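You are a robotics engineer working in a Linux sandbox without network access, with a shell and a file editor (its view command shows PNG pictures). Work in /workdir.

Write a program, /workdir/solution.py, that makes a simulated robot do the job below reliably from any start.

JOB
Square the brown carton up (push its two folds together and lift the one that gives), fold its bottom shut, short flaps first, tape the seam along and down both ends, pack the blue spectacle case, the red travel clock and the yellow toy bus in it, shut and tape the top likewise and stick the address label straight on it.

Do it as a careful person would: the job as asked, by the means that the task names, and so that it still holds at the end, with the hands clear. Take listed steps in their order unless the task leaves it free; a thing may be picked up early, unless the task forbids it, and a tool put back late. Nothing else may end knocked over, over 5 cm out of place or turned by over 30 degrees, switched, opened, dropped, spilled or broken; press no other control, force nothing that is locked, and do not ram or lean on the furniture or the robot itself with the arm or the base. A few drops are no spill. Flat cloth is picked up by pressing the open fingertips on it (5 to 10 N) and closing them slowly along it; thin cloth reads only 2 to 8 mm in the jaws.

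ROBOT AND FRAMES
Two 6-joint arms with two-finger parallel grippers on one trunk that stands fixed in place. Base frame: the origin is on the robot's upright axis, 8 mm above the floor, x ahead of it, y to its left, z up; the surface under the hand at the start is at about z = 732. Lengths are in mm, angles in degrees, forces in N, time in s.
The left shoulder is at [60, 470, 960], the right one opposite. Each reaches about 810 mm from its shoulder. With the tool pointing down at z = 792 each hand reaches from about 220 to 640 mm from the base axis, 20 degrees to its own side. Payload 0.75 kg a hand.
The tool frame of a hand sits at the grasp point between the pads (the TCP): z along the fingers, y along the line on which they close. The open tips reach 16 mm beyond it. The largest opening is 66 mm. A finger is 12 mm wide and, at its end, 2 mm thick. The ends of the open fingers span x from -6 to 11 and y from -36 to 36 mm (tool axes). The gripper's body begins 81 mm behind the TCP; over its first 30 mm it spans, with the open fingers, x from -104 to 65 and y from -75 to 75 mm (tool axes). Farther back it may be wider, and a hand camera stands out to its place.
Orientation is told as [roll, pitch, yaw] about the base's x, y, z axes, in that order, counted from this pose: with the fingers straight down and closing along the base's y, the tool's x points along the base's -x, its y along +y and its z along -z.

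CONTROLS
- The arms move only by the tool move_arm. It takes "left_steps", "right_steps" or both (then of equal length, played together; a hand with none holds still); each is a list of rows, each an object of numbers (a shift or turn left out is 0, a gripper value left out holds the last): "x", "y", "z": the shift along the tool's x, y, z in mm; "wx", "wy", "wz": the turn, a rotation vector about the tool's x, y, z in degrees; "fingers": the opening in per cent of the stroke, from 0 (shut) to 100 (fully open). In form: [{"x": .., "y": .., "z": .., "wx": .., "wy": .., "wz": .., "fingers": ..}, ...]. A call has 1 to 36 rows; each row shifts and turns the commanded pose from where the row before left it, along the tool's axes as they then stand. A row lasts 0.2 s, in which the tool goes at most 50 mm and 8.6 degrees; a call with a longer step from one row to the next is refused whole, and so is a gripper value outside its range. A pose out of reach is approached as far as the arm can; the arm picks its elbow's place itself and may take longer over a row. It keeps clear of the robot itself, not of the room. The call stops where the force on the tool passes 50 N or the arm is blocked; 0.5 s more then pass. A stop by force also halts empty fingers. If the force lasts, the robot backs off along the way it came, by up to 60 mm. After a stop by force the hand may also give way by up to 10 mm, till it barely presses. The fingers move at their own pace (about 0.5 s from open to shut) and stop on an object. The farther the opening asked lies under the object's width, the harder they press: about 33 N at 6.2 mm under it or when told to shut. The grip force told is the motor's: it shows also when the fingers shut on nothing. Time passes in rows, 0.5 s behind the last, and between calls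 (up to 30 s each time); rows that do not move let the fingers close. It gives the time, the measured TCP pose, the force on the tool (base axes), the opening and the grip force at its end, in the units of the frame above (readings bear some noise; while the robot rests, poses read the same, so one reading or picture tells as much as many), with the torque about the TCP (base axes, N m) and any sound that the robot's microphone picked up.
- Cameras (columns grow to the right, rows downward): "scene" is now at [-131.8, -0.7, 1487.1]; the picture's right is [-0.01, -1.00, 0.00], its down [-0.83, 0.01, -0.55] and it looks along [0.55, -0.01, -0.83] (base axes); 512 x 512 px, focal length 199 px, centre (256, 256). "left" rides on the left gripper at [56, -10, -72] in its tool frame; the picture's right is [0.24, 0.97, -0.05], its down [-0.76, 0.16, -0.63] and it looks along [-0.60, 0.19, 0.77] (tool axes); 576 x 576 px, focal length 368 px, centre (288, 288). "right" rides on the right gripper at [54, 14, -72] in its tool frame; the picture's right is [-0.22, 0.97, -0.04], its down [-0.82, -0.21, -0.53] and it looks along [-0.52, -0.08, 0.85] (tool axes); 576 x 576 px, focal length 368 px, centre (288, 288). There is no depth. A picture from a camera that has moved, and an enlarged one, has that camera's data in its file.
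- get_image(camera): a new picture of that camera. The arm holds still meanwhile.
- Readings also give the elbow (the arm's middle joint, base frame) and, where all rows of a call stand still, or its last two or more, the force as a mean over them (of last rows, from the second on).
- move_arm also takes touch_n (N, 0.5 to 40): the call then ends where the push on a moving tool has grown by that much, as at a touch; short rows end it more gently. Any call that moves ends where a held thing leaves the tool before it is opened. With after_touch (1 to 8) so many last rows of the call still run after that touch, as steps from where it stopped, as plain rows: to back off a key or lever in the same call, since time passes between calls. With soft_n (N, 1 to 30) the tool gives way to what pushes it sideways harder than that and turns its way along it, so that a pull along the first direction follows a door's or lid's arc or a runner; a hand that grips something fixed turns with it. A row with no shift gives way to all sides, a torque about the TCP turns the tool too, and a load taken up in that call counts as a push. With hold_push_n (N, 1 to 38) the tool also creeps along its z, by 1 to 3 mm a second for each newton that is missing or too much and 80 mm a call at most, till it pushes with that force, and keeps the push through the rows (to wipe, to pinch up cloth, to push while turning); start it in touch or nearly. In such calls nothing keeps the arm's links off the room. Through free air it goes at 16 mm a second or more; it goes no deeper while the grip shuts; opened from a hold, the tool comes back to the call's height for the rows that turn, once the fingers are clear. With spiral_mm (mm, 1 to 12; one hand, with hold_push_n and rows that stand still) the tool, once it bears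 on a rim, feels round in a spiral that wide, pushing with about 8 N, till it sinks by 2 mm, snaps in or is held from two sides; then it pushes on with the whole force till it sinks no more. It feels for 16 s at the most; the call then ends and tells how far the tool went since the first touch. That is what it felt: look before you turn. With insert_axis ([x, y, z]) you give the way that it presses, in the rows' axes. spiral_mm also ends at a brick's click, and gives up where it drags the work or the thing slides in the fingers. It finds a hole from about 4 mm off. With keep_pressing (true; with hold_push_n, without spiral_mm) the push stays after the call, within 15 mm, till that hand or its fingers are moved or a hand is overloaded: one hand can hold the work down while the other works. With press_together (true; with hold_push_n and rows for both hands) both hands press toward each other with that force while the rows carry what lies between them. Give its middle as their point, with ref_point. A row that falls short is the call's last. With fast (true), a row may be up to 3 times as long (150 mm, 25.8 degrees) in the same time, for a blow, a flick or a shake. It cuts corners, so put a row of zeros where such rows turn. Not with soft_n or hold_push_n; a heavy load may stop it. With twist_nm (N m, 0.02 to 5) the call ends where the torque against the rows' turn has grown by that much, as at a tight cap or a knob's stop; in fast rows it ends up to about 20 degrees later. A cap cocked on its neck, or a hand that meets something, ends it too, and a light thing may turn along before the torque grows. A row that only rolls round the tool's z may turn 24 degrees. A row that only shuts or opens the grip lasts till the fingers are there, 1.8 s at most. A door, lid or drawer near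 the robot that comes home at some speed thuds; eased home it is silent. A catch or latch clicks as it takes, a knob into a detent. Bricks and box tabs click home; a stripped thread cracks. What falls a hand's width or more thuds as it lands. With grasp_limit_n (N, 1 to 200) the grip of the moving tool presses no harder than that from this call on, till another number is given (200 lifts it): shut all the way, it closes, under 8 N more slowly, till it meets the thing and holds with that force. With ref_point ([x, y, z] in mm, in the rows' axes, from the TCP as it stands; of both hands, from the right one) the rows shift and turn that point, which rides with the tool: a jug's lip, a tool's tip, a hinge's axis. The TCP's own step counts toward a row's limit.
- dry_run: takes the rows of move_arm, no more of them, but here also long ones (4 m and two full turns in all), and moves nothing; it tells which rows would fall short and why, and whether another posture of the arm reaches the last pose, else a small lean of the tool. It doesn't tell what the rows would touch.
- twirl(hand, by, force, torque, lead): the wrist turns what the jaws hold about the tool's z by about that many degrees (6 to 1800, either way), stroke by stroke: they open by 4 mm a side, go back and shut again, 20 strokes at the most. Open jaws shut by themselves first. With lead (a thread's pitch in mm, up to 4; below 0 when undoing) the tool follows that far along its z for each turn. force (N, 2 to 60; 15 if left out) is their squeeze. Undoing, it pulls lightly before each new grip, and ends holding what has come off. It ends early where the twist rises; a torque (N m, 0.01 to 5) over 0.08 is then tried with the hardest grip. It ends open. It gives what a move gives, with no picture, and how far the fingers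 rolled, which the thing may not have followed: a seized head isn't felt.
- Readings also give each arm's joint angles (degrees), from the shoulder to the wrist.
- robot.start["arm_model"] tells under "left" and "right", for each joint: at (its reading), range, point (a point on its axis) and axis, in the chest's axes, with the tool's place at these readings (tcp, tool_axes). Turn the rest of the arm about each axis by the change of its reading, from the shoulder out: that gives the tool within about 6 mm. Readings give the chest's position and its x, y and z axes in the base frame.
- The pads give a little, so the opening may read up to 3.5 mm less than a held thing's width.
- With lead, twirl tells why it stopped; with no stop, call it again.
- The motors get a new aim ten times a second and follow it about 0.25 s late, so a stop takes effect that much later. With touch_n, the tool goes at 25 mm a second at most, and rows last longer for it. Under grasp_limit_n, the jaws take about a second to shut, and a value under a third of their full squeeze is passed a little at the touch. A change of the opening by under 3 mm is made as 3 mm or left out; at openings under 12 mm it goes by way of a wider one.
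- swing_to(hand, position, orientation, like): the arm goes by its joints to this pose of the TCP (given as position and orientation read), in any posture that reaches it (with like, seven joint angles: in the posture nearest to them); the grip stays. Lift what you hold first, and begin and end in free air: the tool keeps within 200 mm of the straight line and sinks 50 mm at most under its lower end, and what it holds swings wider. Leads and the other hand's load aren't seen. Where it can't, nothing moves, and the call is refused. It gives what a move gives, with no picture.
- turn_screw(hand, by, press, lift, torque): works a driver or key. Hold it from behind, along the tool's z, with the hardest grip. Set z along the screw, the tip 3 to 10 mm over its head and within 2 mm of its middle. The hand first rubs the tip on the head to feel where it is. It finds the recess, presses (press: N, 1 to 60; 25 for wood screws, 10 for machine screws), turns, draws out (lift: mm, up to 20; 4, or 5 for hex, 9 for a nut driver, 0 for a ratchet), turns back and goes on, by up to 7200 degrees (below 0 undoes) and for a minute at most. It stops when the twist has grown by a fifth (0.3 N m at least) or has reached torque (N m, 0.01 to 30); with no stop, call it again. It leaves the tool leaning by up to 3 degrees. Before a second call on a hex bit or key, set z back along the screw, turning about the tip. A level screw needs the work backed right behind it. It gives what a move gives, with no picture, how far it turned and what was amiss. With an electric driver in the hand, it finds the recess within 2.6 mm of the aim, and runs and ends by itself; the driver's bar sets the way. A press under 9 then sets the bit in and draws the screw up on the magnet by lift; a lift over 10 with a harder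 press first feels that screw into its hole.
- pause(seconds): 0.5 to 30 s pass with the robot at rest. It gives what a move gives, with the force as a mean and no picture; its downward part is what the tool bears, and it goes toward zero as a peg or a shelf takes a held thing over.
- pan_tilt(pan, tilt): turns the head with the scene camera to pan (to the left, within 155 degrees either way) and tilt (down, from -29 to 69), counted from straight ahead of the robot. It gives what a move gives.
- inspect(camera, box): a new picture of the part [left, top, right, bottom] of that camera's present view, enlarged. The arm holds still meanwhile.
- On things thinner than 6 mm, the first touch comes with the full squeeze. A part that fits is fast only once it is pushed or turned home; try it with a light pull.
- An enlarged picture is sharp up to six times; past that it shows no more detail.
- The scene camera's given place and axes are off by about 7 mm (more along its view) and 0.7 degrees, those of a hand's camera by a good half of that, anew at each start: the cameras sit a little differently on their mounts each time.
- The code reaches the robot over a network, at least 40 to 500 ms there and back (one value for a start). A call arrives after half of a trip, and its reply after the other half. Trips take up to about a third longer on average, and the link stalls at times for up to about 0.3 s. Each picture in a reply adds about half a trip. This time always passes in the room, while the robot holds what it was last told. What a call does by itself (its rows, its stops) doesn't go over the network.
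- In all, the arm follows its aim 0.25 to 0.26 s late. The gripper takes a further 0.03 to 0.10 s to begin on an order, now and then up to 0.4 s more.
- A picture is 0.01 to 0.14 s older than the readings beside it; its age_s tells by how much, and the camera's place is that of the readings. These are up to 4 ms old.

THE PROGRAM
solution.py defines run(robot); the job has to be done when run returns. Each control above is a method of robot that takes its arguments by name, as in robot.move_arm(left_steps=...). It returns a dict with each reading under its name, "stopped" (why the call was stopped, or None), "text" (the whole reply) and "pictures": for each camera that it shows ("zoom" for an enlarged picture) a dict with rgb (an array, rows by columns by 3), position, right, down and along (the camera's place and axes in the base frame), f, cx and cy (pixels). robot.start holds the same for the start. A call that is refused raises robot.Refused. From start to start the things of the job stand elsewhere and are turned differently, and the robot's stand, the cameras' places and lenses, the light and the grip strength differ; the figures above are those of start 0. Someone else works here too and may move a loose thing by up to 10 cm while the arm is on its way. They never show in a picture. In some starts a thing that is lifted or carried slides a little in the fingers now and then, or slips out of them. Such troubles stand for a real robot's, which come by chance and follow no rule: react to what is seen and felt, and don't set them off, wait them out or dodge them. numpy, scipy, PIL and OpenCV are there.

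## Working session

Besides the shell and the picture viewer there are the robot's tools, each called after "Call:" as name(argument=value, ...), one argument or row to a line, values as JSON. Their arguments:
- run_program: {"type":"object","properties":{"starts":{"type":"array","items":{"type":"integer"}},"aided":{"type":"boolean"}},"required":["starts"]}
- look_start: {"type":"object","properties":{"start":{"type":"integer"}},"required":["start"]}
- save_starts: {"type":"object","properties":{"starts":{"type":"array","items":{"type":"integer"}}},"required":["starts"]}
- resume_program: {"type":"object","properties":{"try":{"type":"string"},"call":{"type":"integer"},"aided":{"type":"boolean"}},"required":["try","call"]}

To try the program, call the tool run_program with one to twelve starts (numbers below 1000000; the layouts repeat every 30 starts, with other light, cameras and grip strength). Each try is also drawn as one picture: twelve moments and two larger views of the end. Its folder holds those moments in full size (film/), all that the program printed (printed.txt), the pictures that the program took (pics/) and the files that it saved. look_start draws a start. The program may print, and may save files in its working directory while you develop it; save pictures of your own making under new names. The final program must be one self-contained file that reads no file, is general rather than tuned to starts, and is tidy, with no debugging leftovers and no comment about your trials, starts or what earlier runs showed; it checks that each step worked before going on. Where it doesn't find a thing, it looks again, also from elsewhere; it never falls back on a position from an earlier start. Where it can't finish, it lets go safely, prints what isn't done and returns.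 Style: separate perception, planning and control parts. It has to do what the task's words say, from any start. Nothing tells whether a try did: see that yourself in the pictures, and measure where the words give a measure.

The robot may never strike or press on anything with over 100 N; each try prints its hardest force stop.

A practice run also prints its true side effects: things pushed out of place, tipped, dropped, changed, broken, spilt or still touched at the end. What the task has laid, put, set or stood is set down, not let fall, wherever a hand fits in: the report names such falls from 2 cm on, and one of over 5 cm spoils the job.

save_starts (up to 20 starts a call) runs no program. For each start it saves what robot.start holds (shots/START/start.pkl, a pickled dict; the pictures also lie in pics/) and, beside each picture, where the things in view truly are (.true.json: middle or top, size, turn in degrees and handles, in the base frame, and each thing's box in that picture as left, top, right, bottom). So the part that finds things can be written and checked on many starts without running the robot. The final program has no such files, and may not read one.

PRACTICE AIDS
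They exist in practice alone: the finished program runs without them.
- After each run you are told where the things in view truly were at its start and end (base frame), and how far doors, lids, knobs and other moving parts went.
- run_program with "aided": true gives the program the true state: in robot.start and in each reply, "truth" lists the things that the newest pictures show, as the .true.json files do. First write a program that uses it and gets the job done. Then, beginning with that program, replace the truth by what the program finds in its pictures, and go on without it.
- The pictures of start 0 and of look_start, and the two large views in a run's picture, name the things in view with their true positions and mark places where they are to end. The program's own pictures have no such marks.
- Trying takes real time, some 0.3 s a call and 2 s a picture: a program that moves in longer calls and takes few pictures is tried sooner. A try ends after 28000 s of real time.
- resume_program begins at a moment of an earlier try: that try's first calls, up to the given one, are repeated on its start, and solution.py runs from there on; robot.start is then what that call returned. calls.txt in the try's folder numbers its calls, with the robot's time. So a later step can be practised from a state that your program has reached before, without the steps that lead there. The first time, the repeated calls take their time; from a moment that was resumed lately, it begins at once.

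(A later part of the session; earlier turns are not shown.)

View /workdir/tmp/m.png

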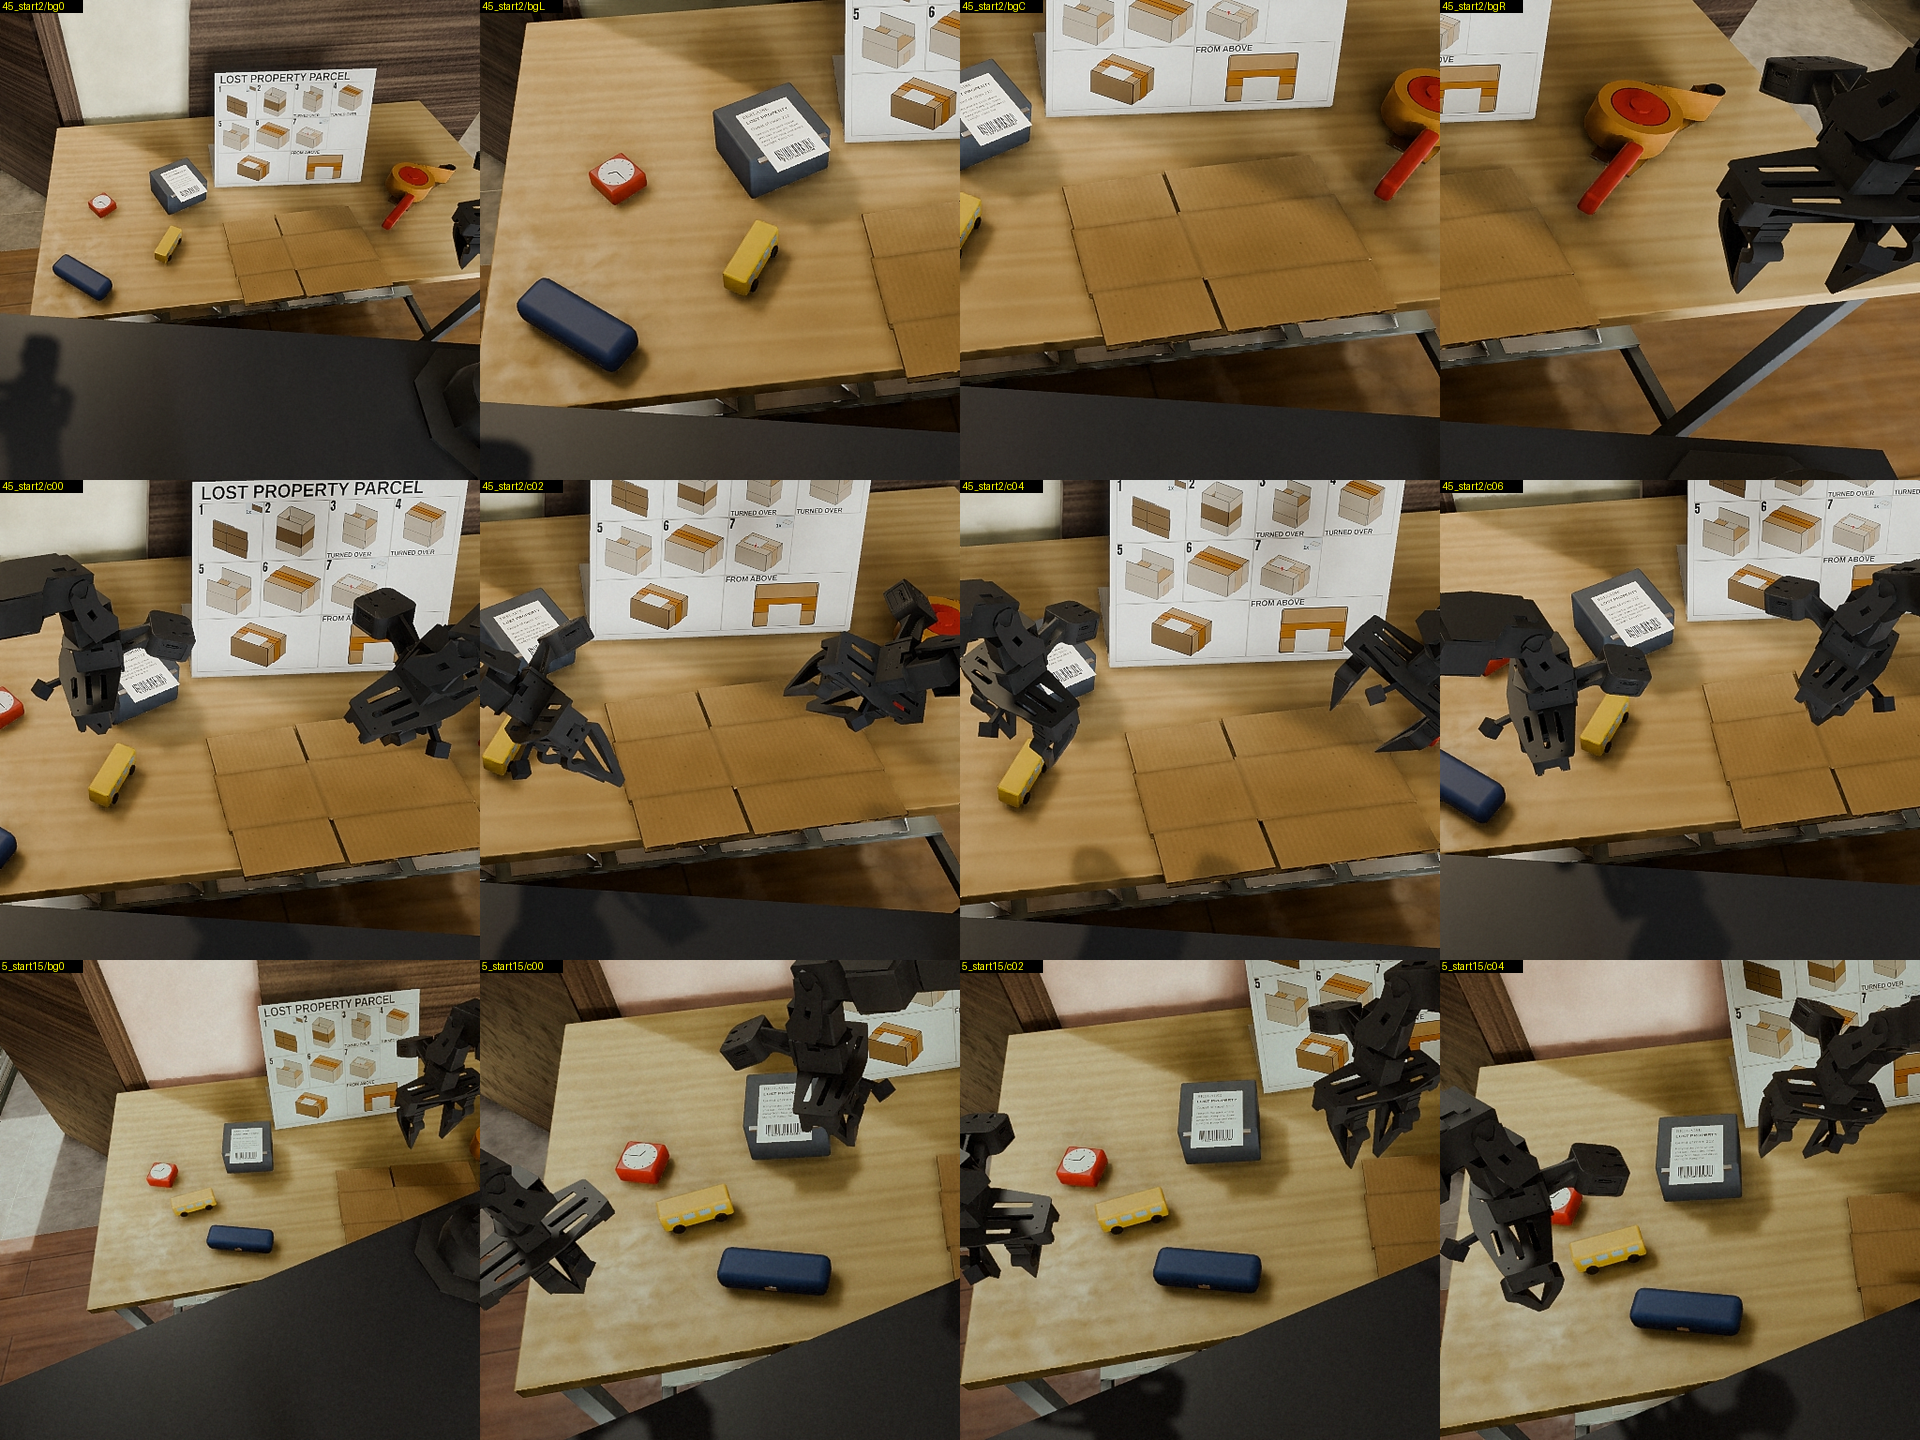

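```bash
cd /workdir
cat > dev/ident3.py <<'EOF'
import sys; sys.path.insert(0,'/workdir/dev')
from ident import *
np.set_printoptions(precision=2,suppress=True,linewidth=200)
def load(f,h):
    D=[]
    for r in json.load(open(f)):
        if r['h']!=h: continue
        q=six(r['joint angles']); qc=ik(h,np.array(r['cp']),np.array(r['cR']),q); qm=ik(h,np.array(r['position']),R_from_rpy(r['orientation']),q)
        D.append(dict(tag=r['tag'],q=qm,q7=q,qc=qc,tau=jac(h,q).T@np.r_[r['force'],r['torque']],F=r['force']))
    return D
if __name__=='__main__':
  D=load('runs/045_start2/rec.json','left')
  last=D[0]
  for d in D[:24]:
    print(d['tag'][:5].ljust(5),np.round(d['q']),np.sign(np.round(d['qc']-last['qc'])).astype(int),d['qc']-d['q'],d['tau']); last=d
EOF
python3 dev/ident3.py
```

```text
swing [ 13. -35. 129.   0.  86.  13.] [0 0 0 0 0 0] [-0.25 -0.31 -0.14 -0.02 -0.05 -0.15] [-0.04  0.07 -0.52 -0.05 -0.36  0.01]
swing [ 50.  26.  78.   5.  71. -31.] [ 1  1 -1  1 -1 -1] [ 0.06 -0.44 -0.94  0.22 -0.24 -0.41] [-0.11 -0.04  0.75 -0.09  0.61  0.01]
hold  [ 50.  26.  78.   5.  71. -32.] [0 0 0 0 0 0] [ 0.1  -0.46 -0.89  0.1  -0.    0.07] [0.35 0.24 0.8  0.08 0.49 0.01]
c00   [ 50.  26.  78.   5.  71. -32.] [0 0 0 0 0 0] [ 0.1  -0.46 -0.89  0.1  -0.    0.07] [0.35 0.24 0.8  0.08 0.49 0.01]
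move  [60. 33. 63.  6. 78. -1.] [ 1  1 -1  1  1  1] [ 0.12 -0.71 -0.67  0.23 -0.34  0.07] [ 0.07  0.1   0.88 -0.05  0.71 -0.03]
move  [ 53.  29.  96.  75.  43. -45.] [-1 -1  1  1 -1 -1] [-0.25 -0.52 -0.22 -0.05  0.02  0.15] [ 0.16 -0.43 -0.47  0.17  0.    0.04]
c02   [ 53.  29.  96.  75.  43. -45.] [0 0 0 0 0 0] [-0.25 -0.52 -0.22 -0.05  0.02  0.15] [ 0.16 -0.43 -0.47  0.17  0.    0.04]
move  [ 48.  23.  78.   1.  82. -14.] [-1 -1 -1 -1  1  1] [-0.15 -1.93 -0.92 -0.31  0.06 -0.26] [ 0.1  -0.09 -0.    0.08  0.01  0.03]
move  [51. 32. 80.  5. 61.  6.] [ 1  1  1  1 -1  1] [ 0.13 -0.43 -0.3  -0.   -0.    0.15] [-0.48 -0.72 -0.32 -0.12  0.05 -0.  ]
c04   [51. 32. 80.  5. 61.  6.] [0 0 0 0 0 0] [ 0.13 -0.43 -0.3  -0.   -0.    0.15] [-0.48 -0.72 -0.32 -0.12  0.05 -0.  ]
move  [57. 35. 70. 10. 49.  7.] [ 1  1 -1  1 -1  1] [ 0.23 -0.65 -0.79  0.43 -0.56  0.04] [ 0.22 -0.07  0.59 -0.    0.51 -0.04]
pause [57. 35. 70. 10. 49.  7.] [0 0 0 0 0 0] [ 0.23 -0.65 -0.79  0.43 -0.56  0.04] [ 0.02  0.24  0.9  -0.1   0.62 -0.04]
move  [ 56.  19. 102.  -1.  58. -15.] [-1 -1  1 -1  1 -1] [-0.13 -1.66  0.06 -0.01 -0.07 -0.22] [-0.01  0.14 -0.74  0.03 -0.58  0.02]
c06   [ 56.  19. 102.  -1.  58. -15.] [0 0 0 0 0 0] [-0.13 -1.66  0.06 -0.01 -0.07 -0.22] [-0.01  0.14 -0.74  0.03 -0.58  0.02]
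move  [50. 28. 71. -1. 58.  1.] [-1  1 -1  0 -1  1] [-0.16 -0.46 -1.1  -0.03 -0.22  0.37] [ 0.53  0.61  1.24  0.13  0.77 -0.04]
swing [34. 20. 82.  2. 76.  7.] [-1 -1  1  1  1  1] [-0.09 -1.68 -0.22  0.32  0.17  0.23] [-0.2  -0.2  -1.03 -0.13 -0.72 -0.05]
hold  [34. 20. 82.  2. 76.  7.] [0 0 0 0 0 0] [-0.07 -1.68 -0.21 -0.12  0.03  0.25] [ 0.11 -0.13 -0.89  0.   -0.63 -0.03]
c08   [34. 20. 82.  2. 76.  7.] [0 0 0 0 0 0] [-0.07 -1.68 -0.21 -0.12  0.03  0.25] [ 0.11 -0.13 -0.89  0.   -0.63 -0.03]
move  [43. 34. 82. 37. 49. 12.] [ 1  1  0  1 -1  1] [ 0.23 -0.56 -0.76  0.64 -0.39 -0.52] [ 0.35  0.11  0.78 -0.11  0.55 -0.  ]
move  [ 56.  32.  85.  56.  40. -13.] [ 1 -1  1  1 -1 -1] [ 0.01 -1.88 -0.62  0.4   0.2  -0.29] [-0.35 -0.19 -0.63  0.11 -0.34  0.01]
pause [ 56.  32.  85.  56.  40. -13.] [0 0 0 0 0 0] [ 0.05 -1.91 -0.59  0.24  0.15 -0.13] [ 0.36  0.39 -0.37  0.08 -0.22 -0.04]
c10   [ 56.  32.  85.  56.  40. -13.] [0 0 0 0 0 0] [ 0.05 -1.91 -0.59  0.24  0.15 -0.13] [ 0.36  0.39 -0.37  0.08 -0.22 -0.04]
move  [57. 33. 70. -3. 76.  8.] [ 1  1 -1 -1  1  1] [ 0.3  -0.48 -1.11 -0.01  0.02 -0.33] [ 0.    0.29  0.83  0.03  0.57 -0.02]
move  [ 62.  39.  55.  -1.  90. -14.] [ 1  1 -1  1  1 -1] [ 0.18 -0.41 -1.18  0.09  0.25 -0.16] [0.26 0.76 1.34 0.11 0.86 0.02]
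```

```bash
cd /workdir; cat > dev/ident4.py <<'EOF'
import sys; sys.path.insert(0,'/workdir/dev')
from ident3 import *
def grav(h,q,m=(1.2,0.7,0.8)):
    def U(q):
        p,R,el,wr=fk(h,q,True); return 9.81e-3*(m[0]*el[2]+m[1]*wr[2]+m[2]*(wr+R[:,2]*80-R[:,0]*10)[2])
    return np.array([(U(q+0.01*e)-U(q))/np.radians(0.01) for e in np.eye(6)])
for f in ('runs/045_start2/rec.json','runs/045_start15/rec.json'):
  for h in SIDE:
    D=load(f,h); X=[]; last=None
    for d in D:
        if d['tag']=='move':
            p0,R0=fk(h,last['qc']); p1,R1=fk(h,d['qc']); t=0.85
            qb=ik(h,p0+t*(p1-p0),R0@from_rotvec(t*rotvec(R0.T@R1)),d['qc'])
            X.append((d['qc']-d['q'],d['qc']-qb,grav(h,d['q']),d['tau']))
        last=d
    L,S,G,Tq=map(np.array,zip(*X))
    print(f[5:16],h)
    for j in range(6):
        ok=np.abs(S[:,j])>0.35; s=np.sign(S[ok,j]); g=G[ok,j]
        A=np.column_stack([g,s,s*np.abs(g)]) if j in(1,2) else np.column_stack([g,s])
        x=np.linalg.lstsq(A,L[ok,j],rcond=1e-4)[0]; e=L[ok,j]-A@x
        B=np.column_stack([np.ones(len(s)),s]); y=np.linalg.lstsq(B,Tq[ok,j],rcond=None)[0]
        print('  j',j,ok.sum(),np.round(x,3).tolist(),'rms %.2f'%e.std(),'g %.1f..%.1f'%(g.min(),g.max()),'tau',y,'%.2f'%(Tq[ok,j]-B@y).std())
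EOF
python3 dev/ident4.py
```

```text
045_start2/ left
  j 0 26 [0.0, 0.223] rms 0.10 g 0.0..0.0 tau [ 0.05 -0.08] 0.26
  j 1 26 [0.135, -0.333, 0.123] rms 0.13 g -11.2..-6.7 tau [0.08 0.01] 0.29
  j 2 29 [0.13, 0.782, -0.07] rms 0.25 g -4.7..-3.9 tau [-0.02 -0.76] 0.40
  j 3 23 [0.518, 0.145] rms 0.22 g -0.1..0.3 tau [ 0. -0.] 0.11
  j 4 27 [0.756, 0.096] rms 0.20 g -0.3..0.1 tau [0.19 0.08] 0.57
  j 5 29 [0.197, 0.287] rms 0.20 g -0.1..0.0 tau [-0.   -0.02] 0.01
045_start2/ right
  j 0 28 [0.0, 0.289] rms 0.16 g 0.0..0.0 tau [ 0.01 -0.05] 0.20
  j 1 27 [0.143, 0.098, 0.075] rms 0.11 g -9.6..-3.3 tau [0.05 0.01] 0.24
  j 2 27 [0.121, -0.368, 0.217] rms 0.11 g -4.3..-3.4 tau [ 0.1  -0.68] 0.31
  j 3 30 [0.977, 0.148] rms 0.33 g -0.1..0.3 tau [-0.   -0.02] 0.11
  j 4 28 [0.776, 0.07] rms 0.19 g -0.4..0.0 tau [0.11 0.18] 0.32
  j 5 28 [3.913, 0.3] rms 0.47 g -0.0..0.0 tau [-0.   -0.03] 0.02
045_start15 left
  j 0 27 [0.0, 0.284] rms 0.08 g 0.0..0.0 tau [0.   0.02] 0.24
  j 1 25 [0.126, 0.242, 0.052] rms 0.13 g -10.8..-5.9 tau [0.07 0.01] 0.31
  j 2 28 [0.138, 0.766, -0.083] rms 0.19 g -4.6..-3.7 tau [-0.01 -0.75] 0.24
  j 3 24 [0.852, 0.181] rms 0.15 g -0.1..0.4 tau [ 0.01 -0.01] 0.11
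  j 4 29 [0.322, 0.18] rms 0.19 g -0.4..0.1 tau [-0.04  0.18] 0.48
  j 5 31 [1.482, 0.307] rms 0.16 g -0.1..0.0 tau [ 0.   -0.03] 0.03
045_start15 right
  j 0 26 [0.0, 0.304] rms 0.10 g 0.0..0.0 tau [ 0.01 -0.11] 0.27
  j 1 29 [0.13, 0.141, 0.071] rms 0.15 g -9.4..-2.7 tau [-0.01  0.1 ] 0.25
  j 2 30 [0.142, -0.38, 0.228] rms 0.20 g -4.4..-3.0 tau [ 0.09 -0.73] 0.28
  j 3 31 [0.942, 0.13] rms 0.27 g -0.1..0.3 tau [0.01 0.04] 0.10
  j 4 30 [0.075, 0.185] rms 0.15 g -0.3..0.3 tau [-0.03  0.25] 0.33
  j 5 31 [3.267, 0.228] rms 0.27 g -0.1..0.0 tau [-0.   -0.02] 0.02
```

```bash
cd /workdir; cat runs/*/calls.txt | cut -c1-600 | grep -i -E "stop|left the|reach" | sed -E 's/[-0-9.]+/N/g' | sed -E 's/^.*(stopped|STOP)/\1/' | sort | uniq -c | sort -rn | head -12; head -5 runs/031_start2/calls.txt | cut -c1-300; cat runs/*/printed.txt | grep -E ">>|STOP" | sed -E 's/[-0-9.]+/N/g' | cut -c1-420 | sort | uniq -c | sort -rn | head -20
```

```text
1 0.2 s get_image
2 3.7 s swing_to
3 6.0 s swing_to
4 7.7 s move_arm
5 8.9 s move_arm
     11    >>  ['heard: rip']
      8    >> None ['stops so far: N, the hardest at N N']
      5    >>  ['left hand out of reach, approached as far as the arm can: row N (row N: joint N at its end (N is at the shoulder); short by N mm and N degrees)']
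      3    >> stopped in row N (left hand): the arm was blocked; the comma []
      3    >>  ['right hand out of reach, approached as far as the arm can: row N (row N: joint N at its end (N is at the shoulder); short by N mm and N degrees)']
      2    >> stopped in row N (right hand): the held thing left the tool; []
      2    >> stopped in row N (right hand): the force on the tool changed []
      2    >> stopped in row N (right hand): the arm was blocked (hand on something outside); the commanded pose is now the measured one []
      2    >> stopped in row N (left hand): the force on the tool changed  []
      2    >>  ['heard: snap']
      2    >>  ["left hand out of reach, approached as far as the arm can: row N (row N: the arm would meet the robot's body; short by N mm and N degrees)"]
      1    >> stopped in row N (right hand): the force on the tool passed its limit at N N (the readings are from after the stop); the commanded pose is now the measured one ['stops so far: N, the hardest at N N', 'stopped in row N (right hand): the force on the tool passed its limit at N N (the readings are from after the stop); the commanded pose is now the measured one']
      1    >> stopped in row N (right hand): the force on the tool passed []
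      1    >> stopped in row N (right hand): the force on the tool passed  []
      1    >> stopped in row N (right hand): the force on the tool changed by as much as was asked; the commanded pose now lies on the row's line, as far along as the tool got []
      1    >> stopped in row N (right hand): the force on the tool changed by as much as was asked; the commanded pose now lies on the row's line, as far along as the tool got ['stops so far: N, the hardest at N N', "stopped in row N (right hand): the force on the tool changed by as much as was asked; the commanded pose now lies on the row's line, as far along as the tool got"]
      1    >> stopped in row N (right hand): the arm was blocked (hand on  []
      1    >> stopped in row N (left hand): the force on the tool passed i []
      1    >> stopped in row N (left hand): the force on the tool changed by as much as was asked; the commanded pose now lies on the row's line, as far along as the tool got []
      1    >> stopped in row N (left hand): the arm was blocked (hand on s []
```

```bash
cd /workdir; python3 - <<'EOF'
import sys; sys.path.insert(0,'/workdir/dev')
from base import *
ims=[Image.open(f'runs/045_start{s}/bg0.png') for s in (2,15,26)]
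a=ims[0].crop((220,60,410,210)).resize((760,600),Image.LANCZOS); b=Image.open('runs/045_start2/c00.png').crop((200,0,512,220)).resize((850,600),Image.LANCZOS)
m=Image.new('RGB',(1610,600)); m.paste(a,(0,0)); m.paste(b,(760,0)); m.save('tmp/m.png')
p=pickle.load(open('runs/045_start2/bgC.pkl','rb')); print({k:v for k,v in p.items() if k!='rgb'})
p=pickle.load(open('runs/045_start2/s0.pkl','rb')); print({k:v for k,v in p.items() if k!='rgb'})
for s in range(0,30):
    r=pickle.load(open(f'shots/{s}/start.pkl','rb')); p=r['pictures']['scene']; print(s,r['head pan, tilt'],np.round(p['position']).tolist(),round(p['f']),end=' | ')
EOF
```

```text
{'position': array([-125.4,    6.4, 1495.3]), 'right': array([ 0.0792, -0.9969,  0.    ]), 'down': array([-0.7682, -0.0611, -0.6373]), 'along': array([ 0.6352,  0.0505, -0.7707]), 'f': 789.0, 'cx': 18.8, 'cy': 199.5, 'age_s': 0.043}
{'position': array([-125.4,    6.4, 1495.3]), 'right': array([ 0.0792, -0.9969,  0.    ]), 'down': array([-0.7682, -0.0611, -0.6373]), 'along': array([ 0.6353,  0.0505, -0.7707]), 'f': 209.6, 'cx': 256.0, 'cy': 256.0, 'age_s': 0.041}
0 [-0.6, 56.4] [-132.0, -1.0, 1487.0] 199 | 1 [-8.6, 45.5] [-121.0, -13.0, 1502.0] 222 | 2 [4.5, 50.4] [-125.0, 6.0, 1495.0] 210 | 3 [-7.6, 46.0] [-122.0, -11.0, 1502.0] 230 | 4 [17.6, 61.6] [-142.0, 21.0, 1480.0] 217 | 5 [-1.6, 55.9] [-131.0, -2.0, 1488.0] 232 | 6 [8.1, 53.7] [-130.0, 11.0, 1491.0] 208 | 7 [-3.3, 50.2] [-125.0, -5.0, 1496.0] 248 | 8 [2.6, 56.6] [-132.0, 3.0, 1487.0] 265 | 9 [-19.4, 44.9] [-125.0, -29.0, 1504.0] 199 | 10 [0.1, 57.5] [-133.0, 0.0, 1486.0] 226 | 11 [-14.0, 60.0] [-138.0, -17.0, 1483.0] 258 | 12 [5.3, 48.0] [-123.0, 8.0, 1499.0] 248 | 13 [1.5, 58.9] [-135.0, 2.0, 1484.0] 198 | 14 [7.7, 42.8] [-119.0, 12.0, 1507.0] 208 | 15 [-23.7, 55.9] [-138.0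, -30.0, 1488.0] 259 | 16 [2.0, 58.3] [-134.0, 3.0, 1485.0] 248 | 17 [8.0, 45.8] [-122.0, 12.0, 1502.0] 257 | 18 [-5.2, 49.9] [-125.0, -7.0, 1496.0] 262 | 19 [3.3, 42.4] [-118.0, 5.0, 1507.0] 191 | 20 [0.5, 45.8] [-121.0, 1.0, 1502.0] 239 | 21 [6.6, 60.4] [-137.0, 8.0, 1482.0] 203 | 22 [9.5, 48.6] [-124.0, 14.0, 1498.0] 221 | 23 [3.7, 50.8] [-126.0, 5.0, 1495.0] 232 | 24 [-4.7, 58.0] [-134.0, -6.0, 1485.0] 224 | 25 [-2.6, 44.1] [-119.0, -4.0, 1505.0] 205 | 26 [-2.4, 60.5] [-137.0, -3.0, 1482.0] 216 | 27 [-4.2, 50.3] [-125.0, -6.0, 1495.0] 230 | 28 [0.0, 47.4] [-122.0, 0.0, 1500.0] 194 | 29 [18.0, 57.3] [-137.0, 23.0, 1486.0] 199 | 
```

View /workdir/tmp/m.png

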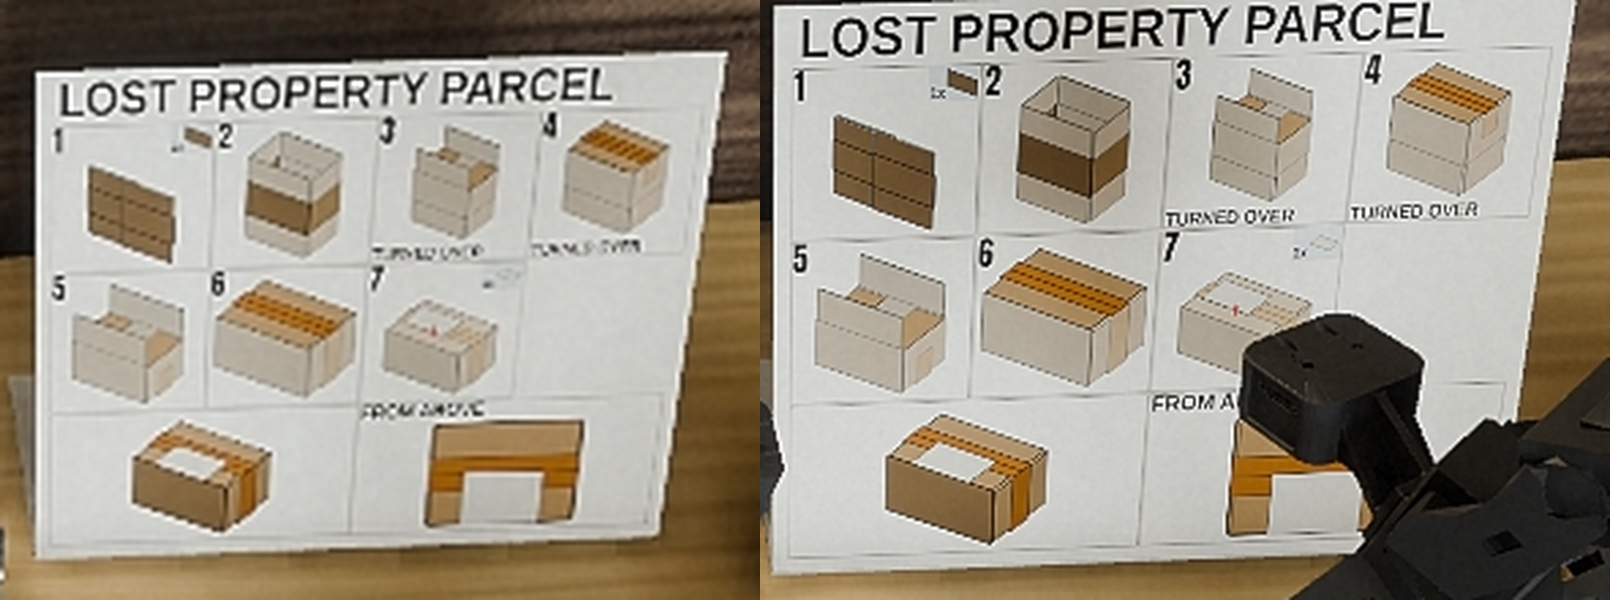

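```bash
mkdir -p /workdir/src; cd /workdir
cat > src/a_geom.py <<'EOF'
"""Make up a flat carton, tape its bottom, pack three things, tape its top and label it.

The file has five parts: geometry, the robot's model, perception, planning and control.
The steps of the job come last. Lengths are in mm, angles in degrees, forces in N.
"""
import itertools
import re
from collections import namedtuple

import cv2
import numpy as np
from scipy.optimize import least_squares
from scipy.spatial.transform import Rotation

# ======================================================================================
# Geometry
# ======================================================================================

EX, EY, UP = np.eye(3)


def cos(angle):
    return np.cos(np.radians(angle))


def sin(angle):
    return np.sin(np.radians(angle))


def vec(*values):
    return np.array(values, float)


def norm(v):
    return float(np.linalg.norm(v))


def unit(v):
    return np.asarray(v, float) / norm(v)


def heading(v):
    return float(np.degrees(np.arctan2(v[1], v[0])))


def wrap(angle, period=360.0):
    return (angle + period / 2) % period - period / 2


def rot_x(angle):
    c, s = cos(angle), sin(angle)
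    return np.array([[1, 0, 0], [0, c, -s], [0, s, c]])


def rot_y(angle):
    c, s = cos(angle), sin(angle)
    return np.array([[c, 0, s], [0, 1, 0], [-s, 0, c]])


def rot_z(angle):
    c, s = cos(angle), sin(angle)
    return np.array([[c, -s, 0], [s, c, 0], [0, 0, 1]])


def from_rotvec(v):
    return cv2.Rodrigues(np.radians(np.asarray(v, float)))[0]


def to_rotvec(axes):
    return Rotation.from_matrix(axes).as_rotvec(degrees=True)


class Pose(namedtuple('Pose', 'p R')):
    """A frame: its origin, and its axes as the columns of a matrix."""

    def at(self, local):
        return np.asarray(local, float) @ self.R.T + self.p

    def local(self, points):
        return (np.asarray(points, float) - self.p) @ self.R

    def __matmul__(self, other):
        return Pose(self.at(other.p), self.R @ other.R)

    def inverse(self):
        return Pose(-self.p @ self.R, self.R.T)

    def shifted(self, shift):
        return Pose(self.p + shift, self.R)

    def toward(self, other, share):
        turn = to_rotvec(self.R.T @ other.R)
        return Pose(self.p + share * (other.p - self.p), self.R @ from_rotvec(share * turn))

    def gap(self, other):
        """The distance and the angle to another pose."""
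        return norm(other.p - self.p), norm(to_rotvec(self.R.T @ other.R))

    @property
    def yaw(self):
        return heading(self.R[:, 0])


def upright(x, y, z, yaw):
    return Pose(vec(x, y, z), rot_z(yaw))


def box_corners(low, high):
    return np.array(list(itertools.product(*zip(low, high))), float)


class Box(namedtuple('Box', 'pose low high')):
    """A block, given by two opposite corners in a frame."""

    def corners(self):
        return self.pose.at(box_corners(self.low, self.high))

    def distance(self, points):
        """How far each point is from the block; negative inside it."""
        local = self.pose.local(points)
        beyond = np.maximum(self.low - local, local - self.high)
        return np.linalg.norm(np.maximum(beyond, 0), axis=-1) + np.minimum(beyond.max(-1), 0)


def standing_box(pose, length, width, height):
    return Box(pose, vec(-length / 2, -width / 2, 0), vec(length / 2, width / 2, height))


class Trouble(Exception):
    """A step of the job cannot be carried on."""


EOF
cat > src/b_robot.py <<'EOF'
# ======================================================================================
# The robot's model
# ======================================================================================

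SIDES = {'left': 1.0, 'right': -1.0}
TOOL_DOWN = np.diag([-1.0, 1.0, -1.0])
UPPER_ARM, FOREARM, HAND, CRANK = 305.9, 300.0, 199.7, 11.31
TIP = 16.0
WIDEST = 66.0
JOINT_RANGE = np.array([[-175, 175], [-104, 70], [2, 178], [-175, 175], [-105, 126], [-175, 175]], float)
STIFFNESS = vec(90, 330, 160, 62, 90, 20)           # of the joints, N m per radian
SAG = vec(0, 0.135, 0.135, 0.8, 0.5, 0)             # degrees per N m of the arm's own weight
FRICTION = vec(0.28, 0, 0, 0.15, 0.13, 0.28)        # degrees by which a joint trails ...
LOAD_FRICTION = vec(0, 0.085, 0.11, 0, 0, 0)        # ... and the same per N m of weight
ROBOT_PLATE = Box(upright(0, 0, 0, 0), vec(-300, -700, 800), vec(172, 700, 835))
HAND_BLOCKS = [((-22, -75, -113), (15, 75, -81)),   # in tool axes: rail, motor, bracket, camera
               ((-46, -30, -185), (25, 30, -105)),
               ((-125, -26, -160), (-40, 26, -91)),
               ((15, -18, -95), (65, 18, -66))]


def tool_axes(facing, lean, roll=0.0):
    """Tool axes with the fingers leaning from straight down toward a compass direction.

    With no roll the jaws close across that direction and the hand's bracket is on top."""
    return rot_z(facing) @ rot_y(-lean) @ TOOL_DOWN @ rot_z(roll)


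def tip_pose(tip, axes):
    """The tool's pose that brings the middle of the fingertips to a point."""
    return Pose(np.asarray(tip, float) - TIP * axes[:, 2], axes)


def finger_hull(width, side, length):
    """The corners of one finger's last `length` mm, in tool axes."""
    corners = []
    for back in (0.0, length):
        for x in (-5 - 0.40 * back, 5.5 + 0.26 * back):
            for y in (max(0.0, 0.25 * (back - 20)), 2 + 0.40 * back):
                corners.append((x, side * (width / 2 + y), TIP - back))
    return np.array(corners)


class Kinematics:
    """One arm: waist, shoulder, elbow and a three-joint wrist."""

    def __init__(self, side):
        self.side = side
        self.sense = -SIDES[side]
        self.shoulder = vec(60, 470 * SIDES[side], 960)

    def chain(self, q):
        """The tool's pose, and for each joint a point on its axis and the axis."""
        s = self.sense
        waist = rot_z(s * q[0])
        elbow = self.shoulder + waist @ rot_y(q[1] + CRANK)[:, 2] * UPPER_ARM
        forearm = waist @ rot_y(q[1] + q[2]) @ rot_z(s * q[3])
        wrist = elbow + forearm[:, 2] * FOREARM
        tool = forearm @ rot_y(q[4]) @ rot_z(s * q[5])
        points = np.array([self.shoulder, self.shoulder, elbow, wrist, wrist, wrist])
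        axes = np.array([s * UP, waist[:, 1], waist[:, 1], s * forearm[:, 2], forearm[:, 1], s * tool[:, 2]])
        return Pose(wrist + tool[:, 2] * HAND, tool), points, axes

    def forward(self, q):
        return self.chain(q)[0]

    def inverse(self, pose, near=None):
        """Joint angles for a pose; the elbow comes out straight where it is out of reach."""
        s = self.sense
        w = pose.p - pose.R[:, 2] * HAND - self.shoulder
        d = np.clip(norm(w), 30, UPPER_ARM + FOREARM - 1e-3)
        waist, lean = heading(w), heading((w[2], np.hypot(w[0], w[1])))
        upper = lean - np.degrees(np.arccos((UPPER_ARM ** 2 + d * d - FOREARM ** 2) / (2 * UPPER_ARM * d)))
        fore = lean + np.degrees(np.arccos((FOREARM ** 2 + d * d - UPPER_ARM ** 2) / (2 * FOREARM * d)))
        m = (rot_z(waist) @ rot_y(fore)).T @ pose.R
        q = vec(s * waist, upper - CRANK, fore - upper + CRANK, s * heading(m[:2, 2]),
                np.degrees(np.arccos(np.clip(m[2, 2], -1, 1))), s * heading((-m[2, 0], m[2, 1])))
        flipped = vec(*q[:3], wrap(q[3] + 180), -q[4], wrap(q[5] + 180))
        if near is not None and np.abs(flipped - near).sum() < np.abs(q - near).sum():
            return flipped
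        return q

    @staticmethod
    def margin(q):
        """The degrees left to a joint's end, a straight elbow or a straight wrist."""
        to_ends = np.minimum(q - JOINT_RANGE[:, 0], JOINT_RANGE[:, 1] - q).min()
        return float(min(to_ends, q[2] - CRANK - 12, abs(q[4]) - 8))

    def lead(self, q, moving, push):
        """How far the command must lie beyond the angles q for the soft joints to get there.

        `moving` is each joint's sense of motion, `push` the force that the tips are to exert."""
        tool, points, axes = self.chain(q)

        def torque(point, force):
            return np.einsum('ij,ij->i', np.cross(point - points, force), axes) / 1000

        weight = (torque(points[2], 11.8 * UP) * vec(1, 1, 0, 0, 0, 0) + torque(points[3], 6.9 * UP)
                  + torque(tool.at((-10, 0, 80 - HAND)), 7.8 * UP))
        friction = (FRICTION + LOAD_FRICTION * np.abs(weight)) * moving
        return SAG * weight + friction + np.degrees(torque(tool.at((0, 0, TIP)), push) / STIFFNESS)


EOF
cat > dev/lib.py <<'EOF'
"""exec the src modules into the importing namespace"""
import glob, sys, pickle, json, os
_src=''.join(open(f).read() for f in sorted(glob.glob('/workdir/src/[a-y]_*.py')))
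open('/workdir/tmp/_all.py','w').write(_src)
exec(compile(_src,'/workdir/tmp/_all.py','exec'))
from PIL import Image
np.set_printoptions(precision=2,suppress=True,linewidth=200)
def R_from_rpy(rpy): return Rotation.from_euler('xyz', rpy, degrees=True).as_matrix() @ TOOL_DOWN
def six(q7): return np.array(q7, float)[[0, 1, 3, 4, 5, 6]]
def f1(v): return np.round(np.asarray(v, float), 1).tolist()
def montage(ims,cols,path='/workdir/tmp/m.png'):
    h=max(i.shape[0] for i in ims); w=max(i.shape[1] for i in ims); rows=-(-len(ims)//cols)
    m=np.zeros((rows*h,cols*w,3),np.uint8)
    for k,i in enumerate(ims):
        if i.ndim==2: i=np.dstack([i]*3)
        m[k//cols*h:k//cols*h+i.shape[0],k%cols*w:k%cols*w+i.shape[1]]=i
    Image.fromarray(m).save(path)
EOF
cat > dev/fing.py <<'EOF'
import sys; sys.path.insert(0,'/workdir/dev')
from lib import *
from base import project
ims=[]
for st in (2,15):
  for r in json.load(open(f'runs/045_start{st}/rec.json')):
    if r['tag'][0]!='c': continue
    p=pickle.load(open(f"runs/045_start{st}/{r['tag']}.pkl",'rb')); T=Pose(np.array(r['position']),R_from_rpy(r['orientation']))
    v=unit(T.p-p['position'])@T.R
    if v[2]>0.72: continue
    c=project(p,T.at((0,0,-35))); k=3; n=55
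    if c.min()<n or c.max()>512-n: continue
    o=np.round(c-n).astype(int); im=cv2.resize(p['rgb'][o[1]:o[1]+2*n,o[0]:o[0]+2*n],None,fx=k,fy=k,interpolation=cv2.INTER_CUBIC)
    im=(255*(im/255.)**0.6).astype(np.uint8)
    for s in (1,-1):
        h=cv2.convexHull(((project(p,T.at(finger_hull(r['gripper_width'],s,40)))-o)*k).astype(np.int32)); cv2.polylines(im,[h],True,(0,255,0),1)
    for lo,hi in HAND_BLOCKS:
        h=cv2.convexHull(((project(p,T.at(box_corners(lo,hi)))-o)*k).astype(np.int32)); cv2.polylines(im,[h],True,(0,255,255),1)
    cv2.putText(im,f"{st}{r['h'][0]} {r['gripper_width']} {f1(v)}",(2,12),0,0.45,(255,0,0),1); ims.append(im)
print(len(ims)); montage(ims[:20],5)
EOF
python3 dev/fing.py
```

```text
35
```

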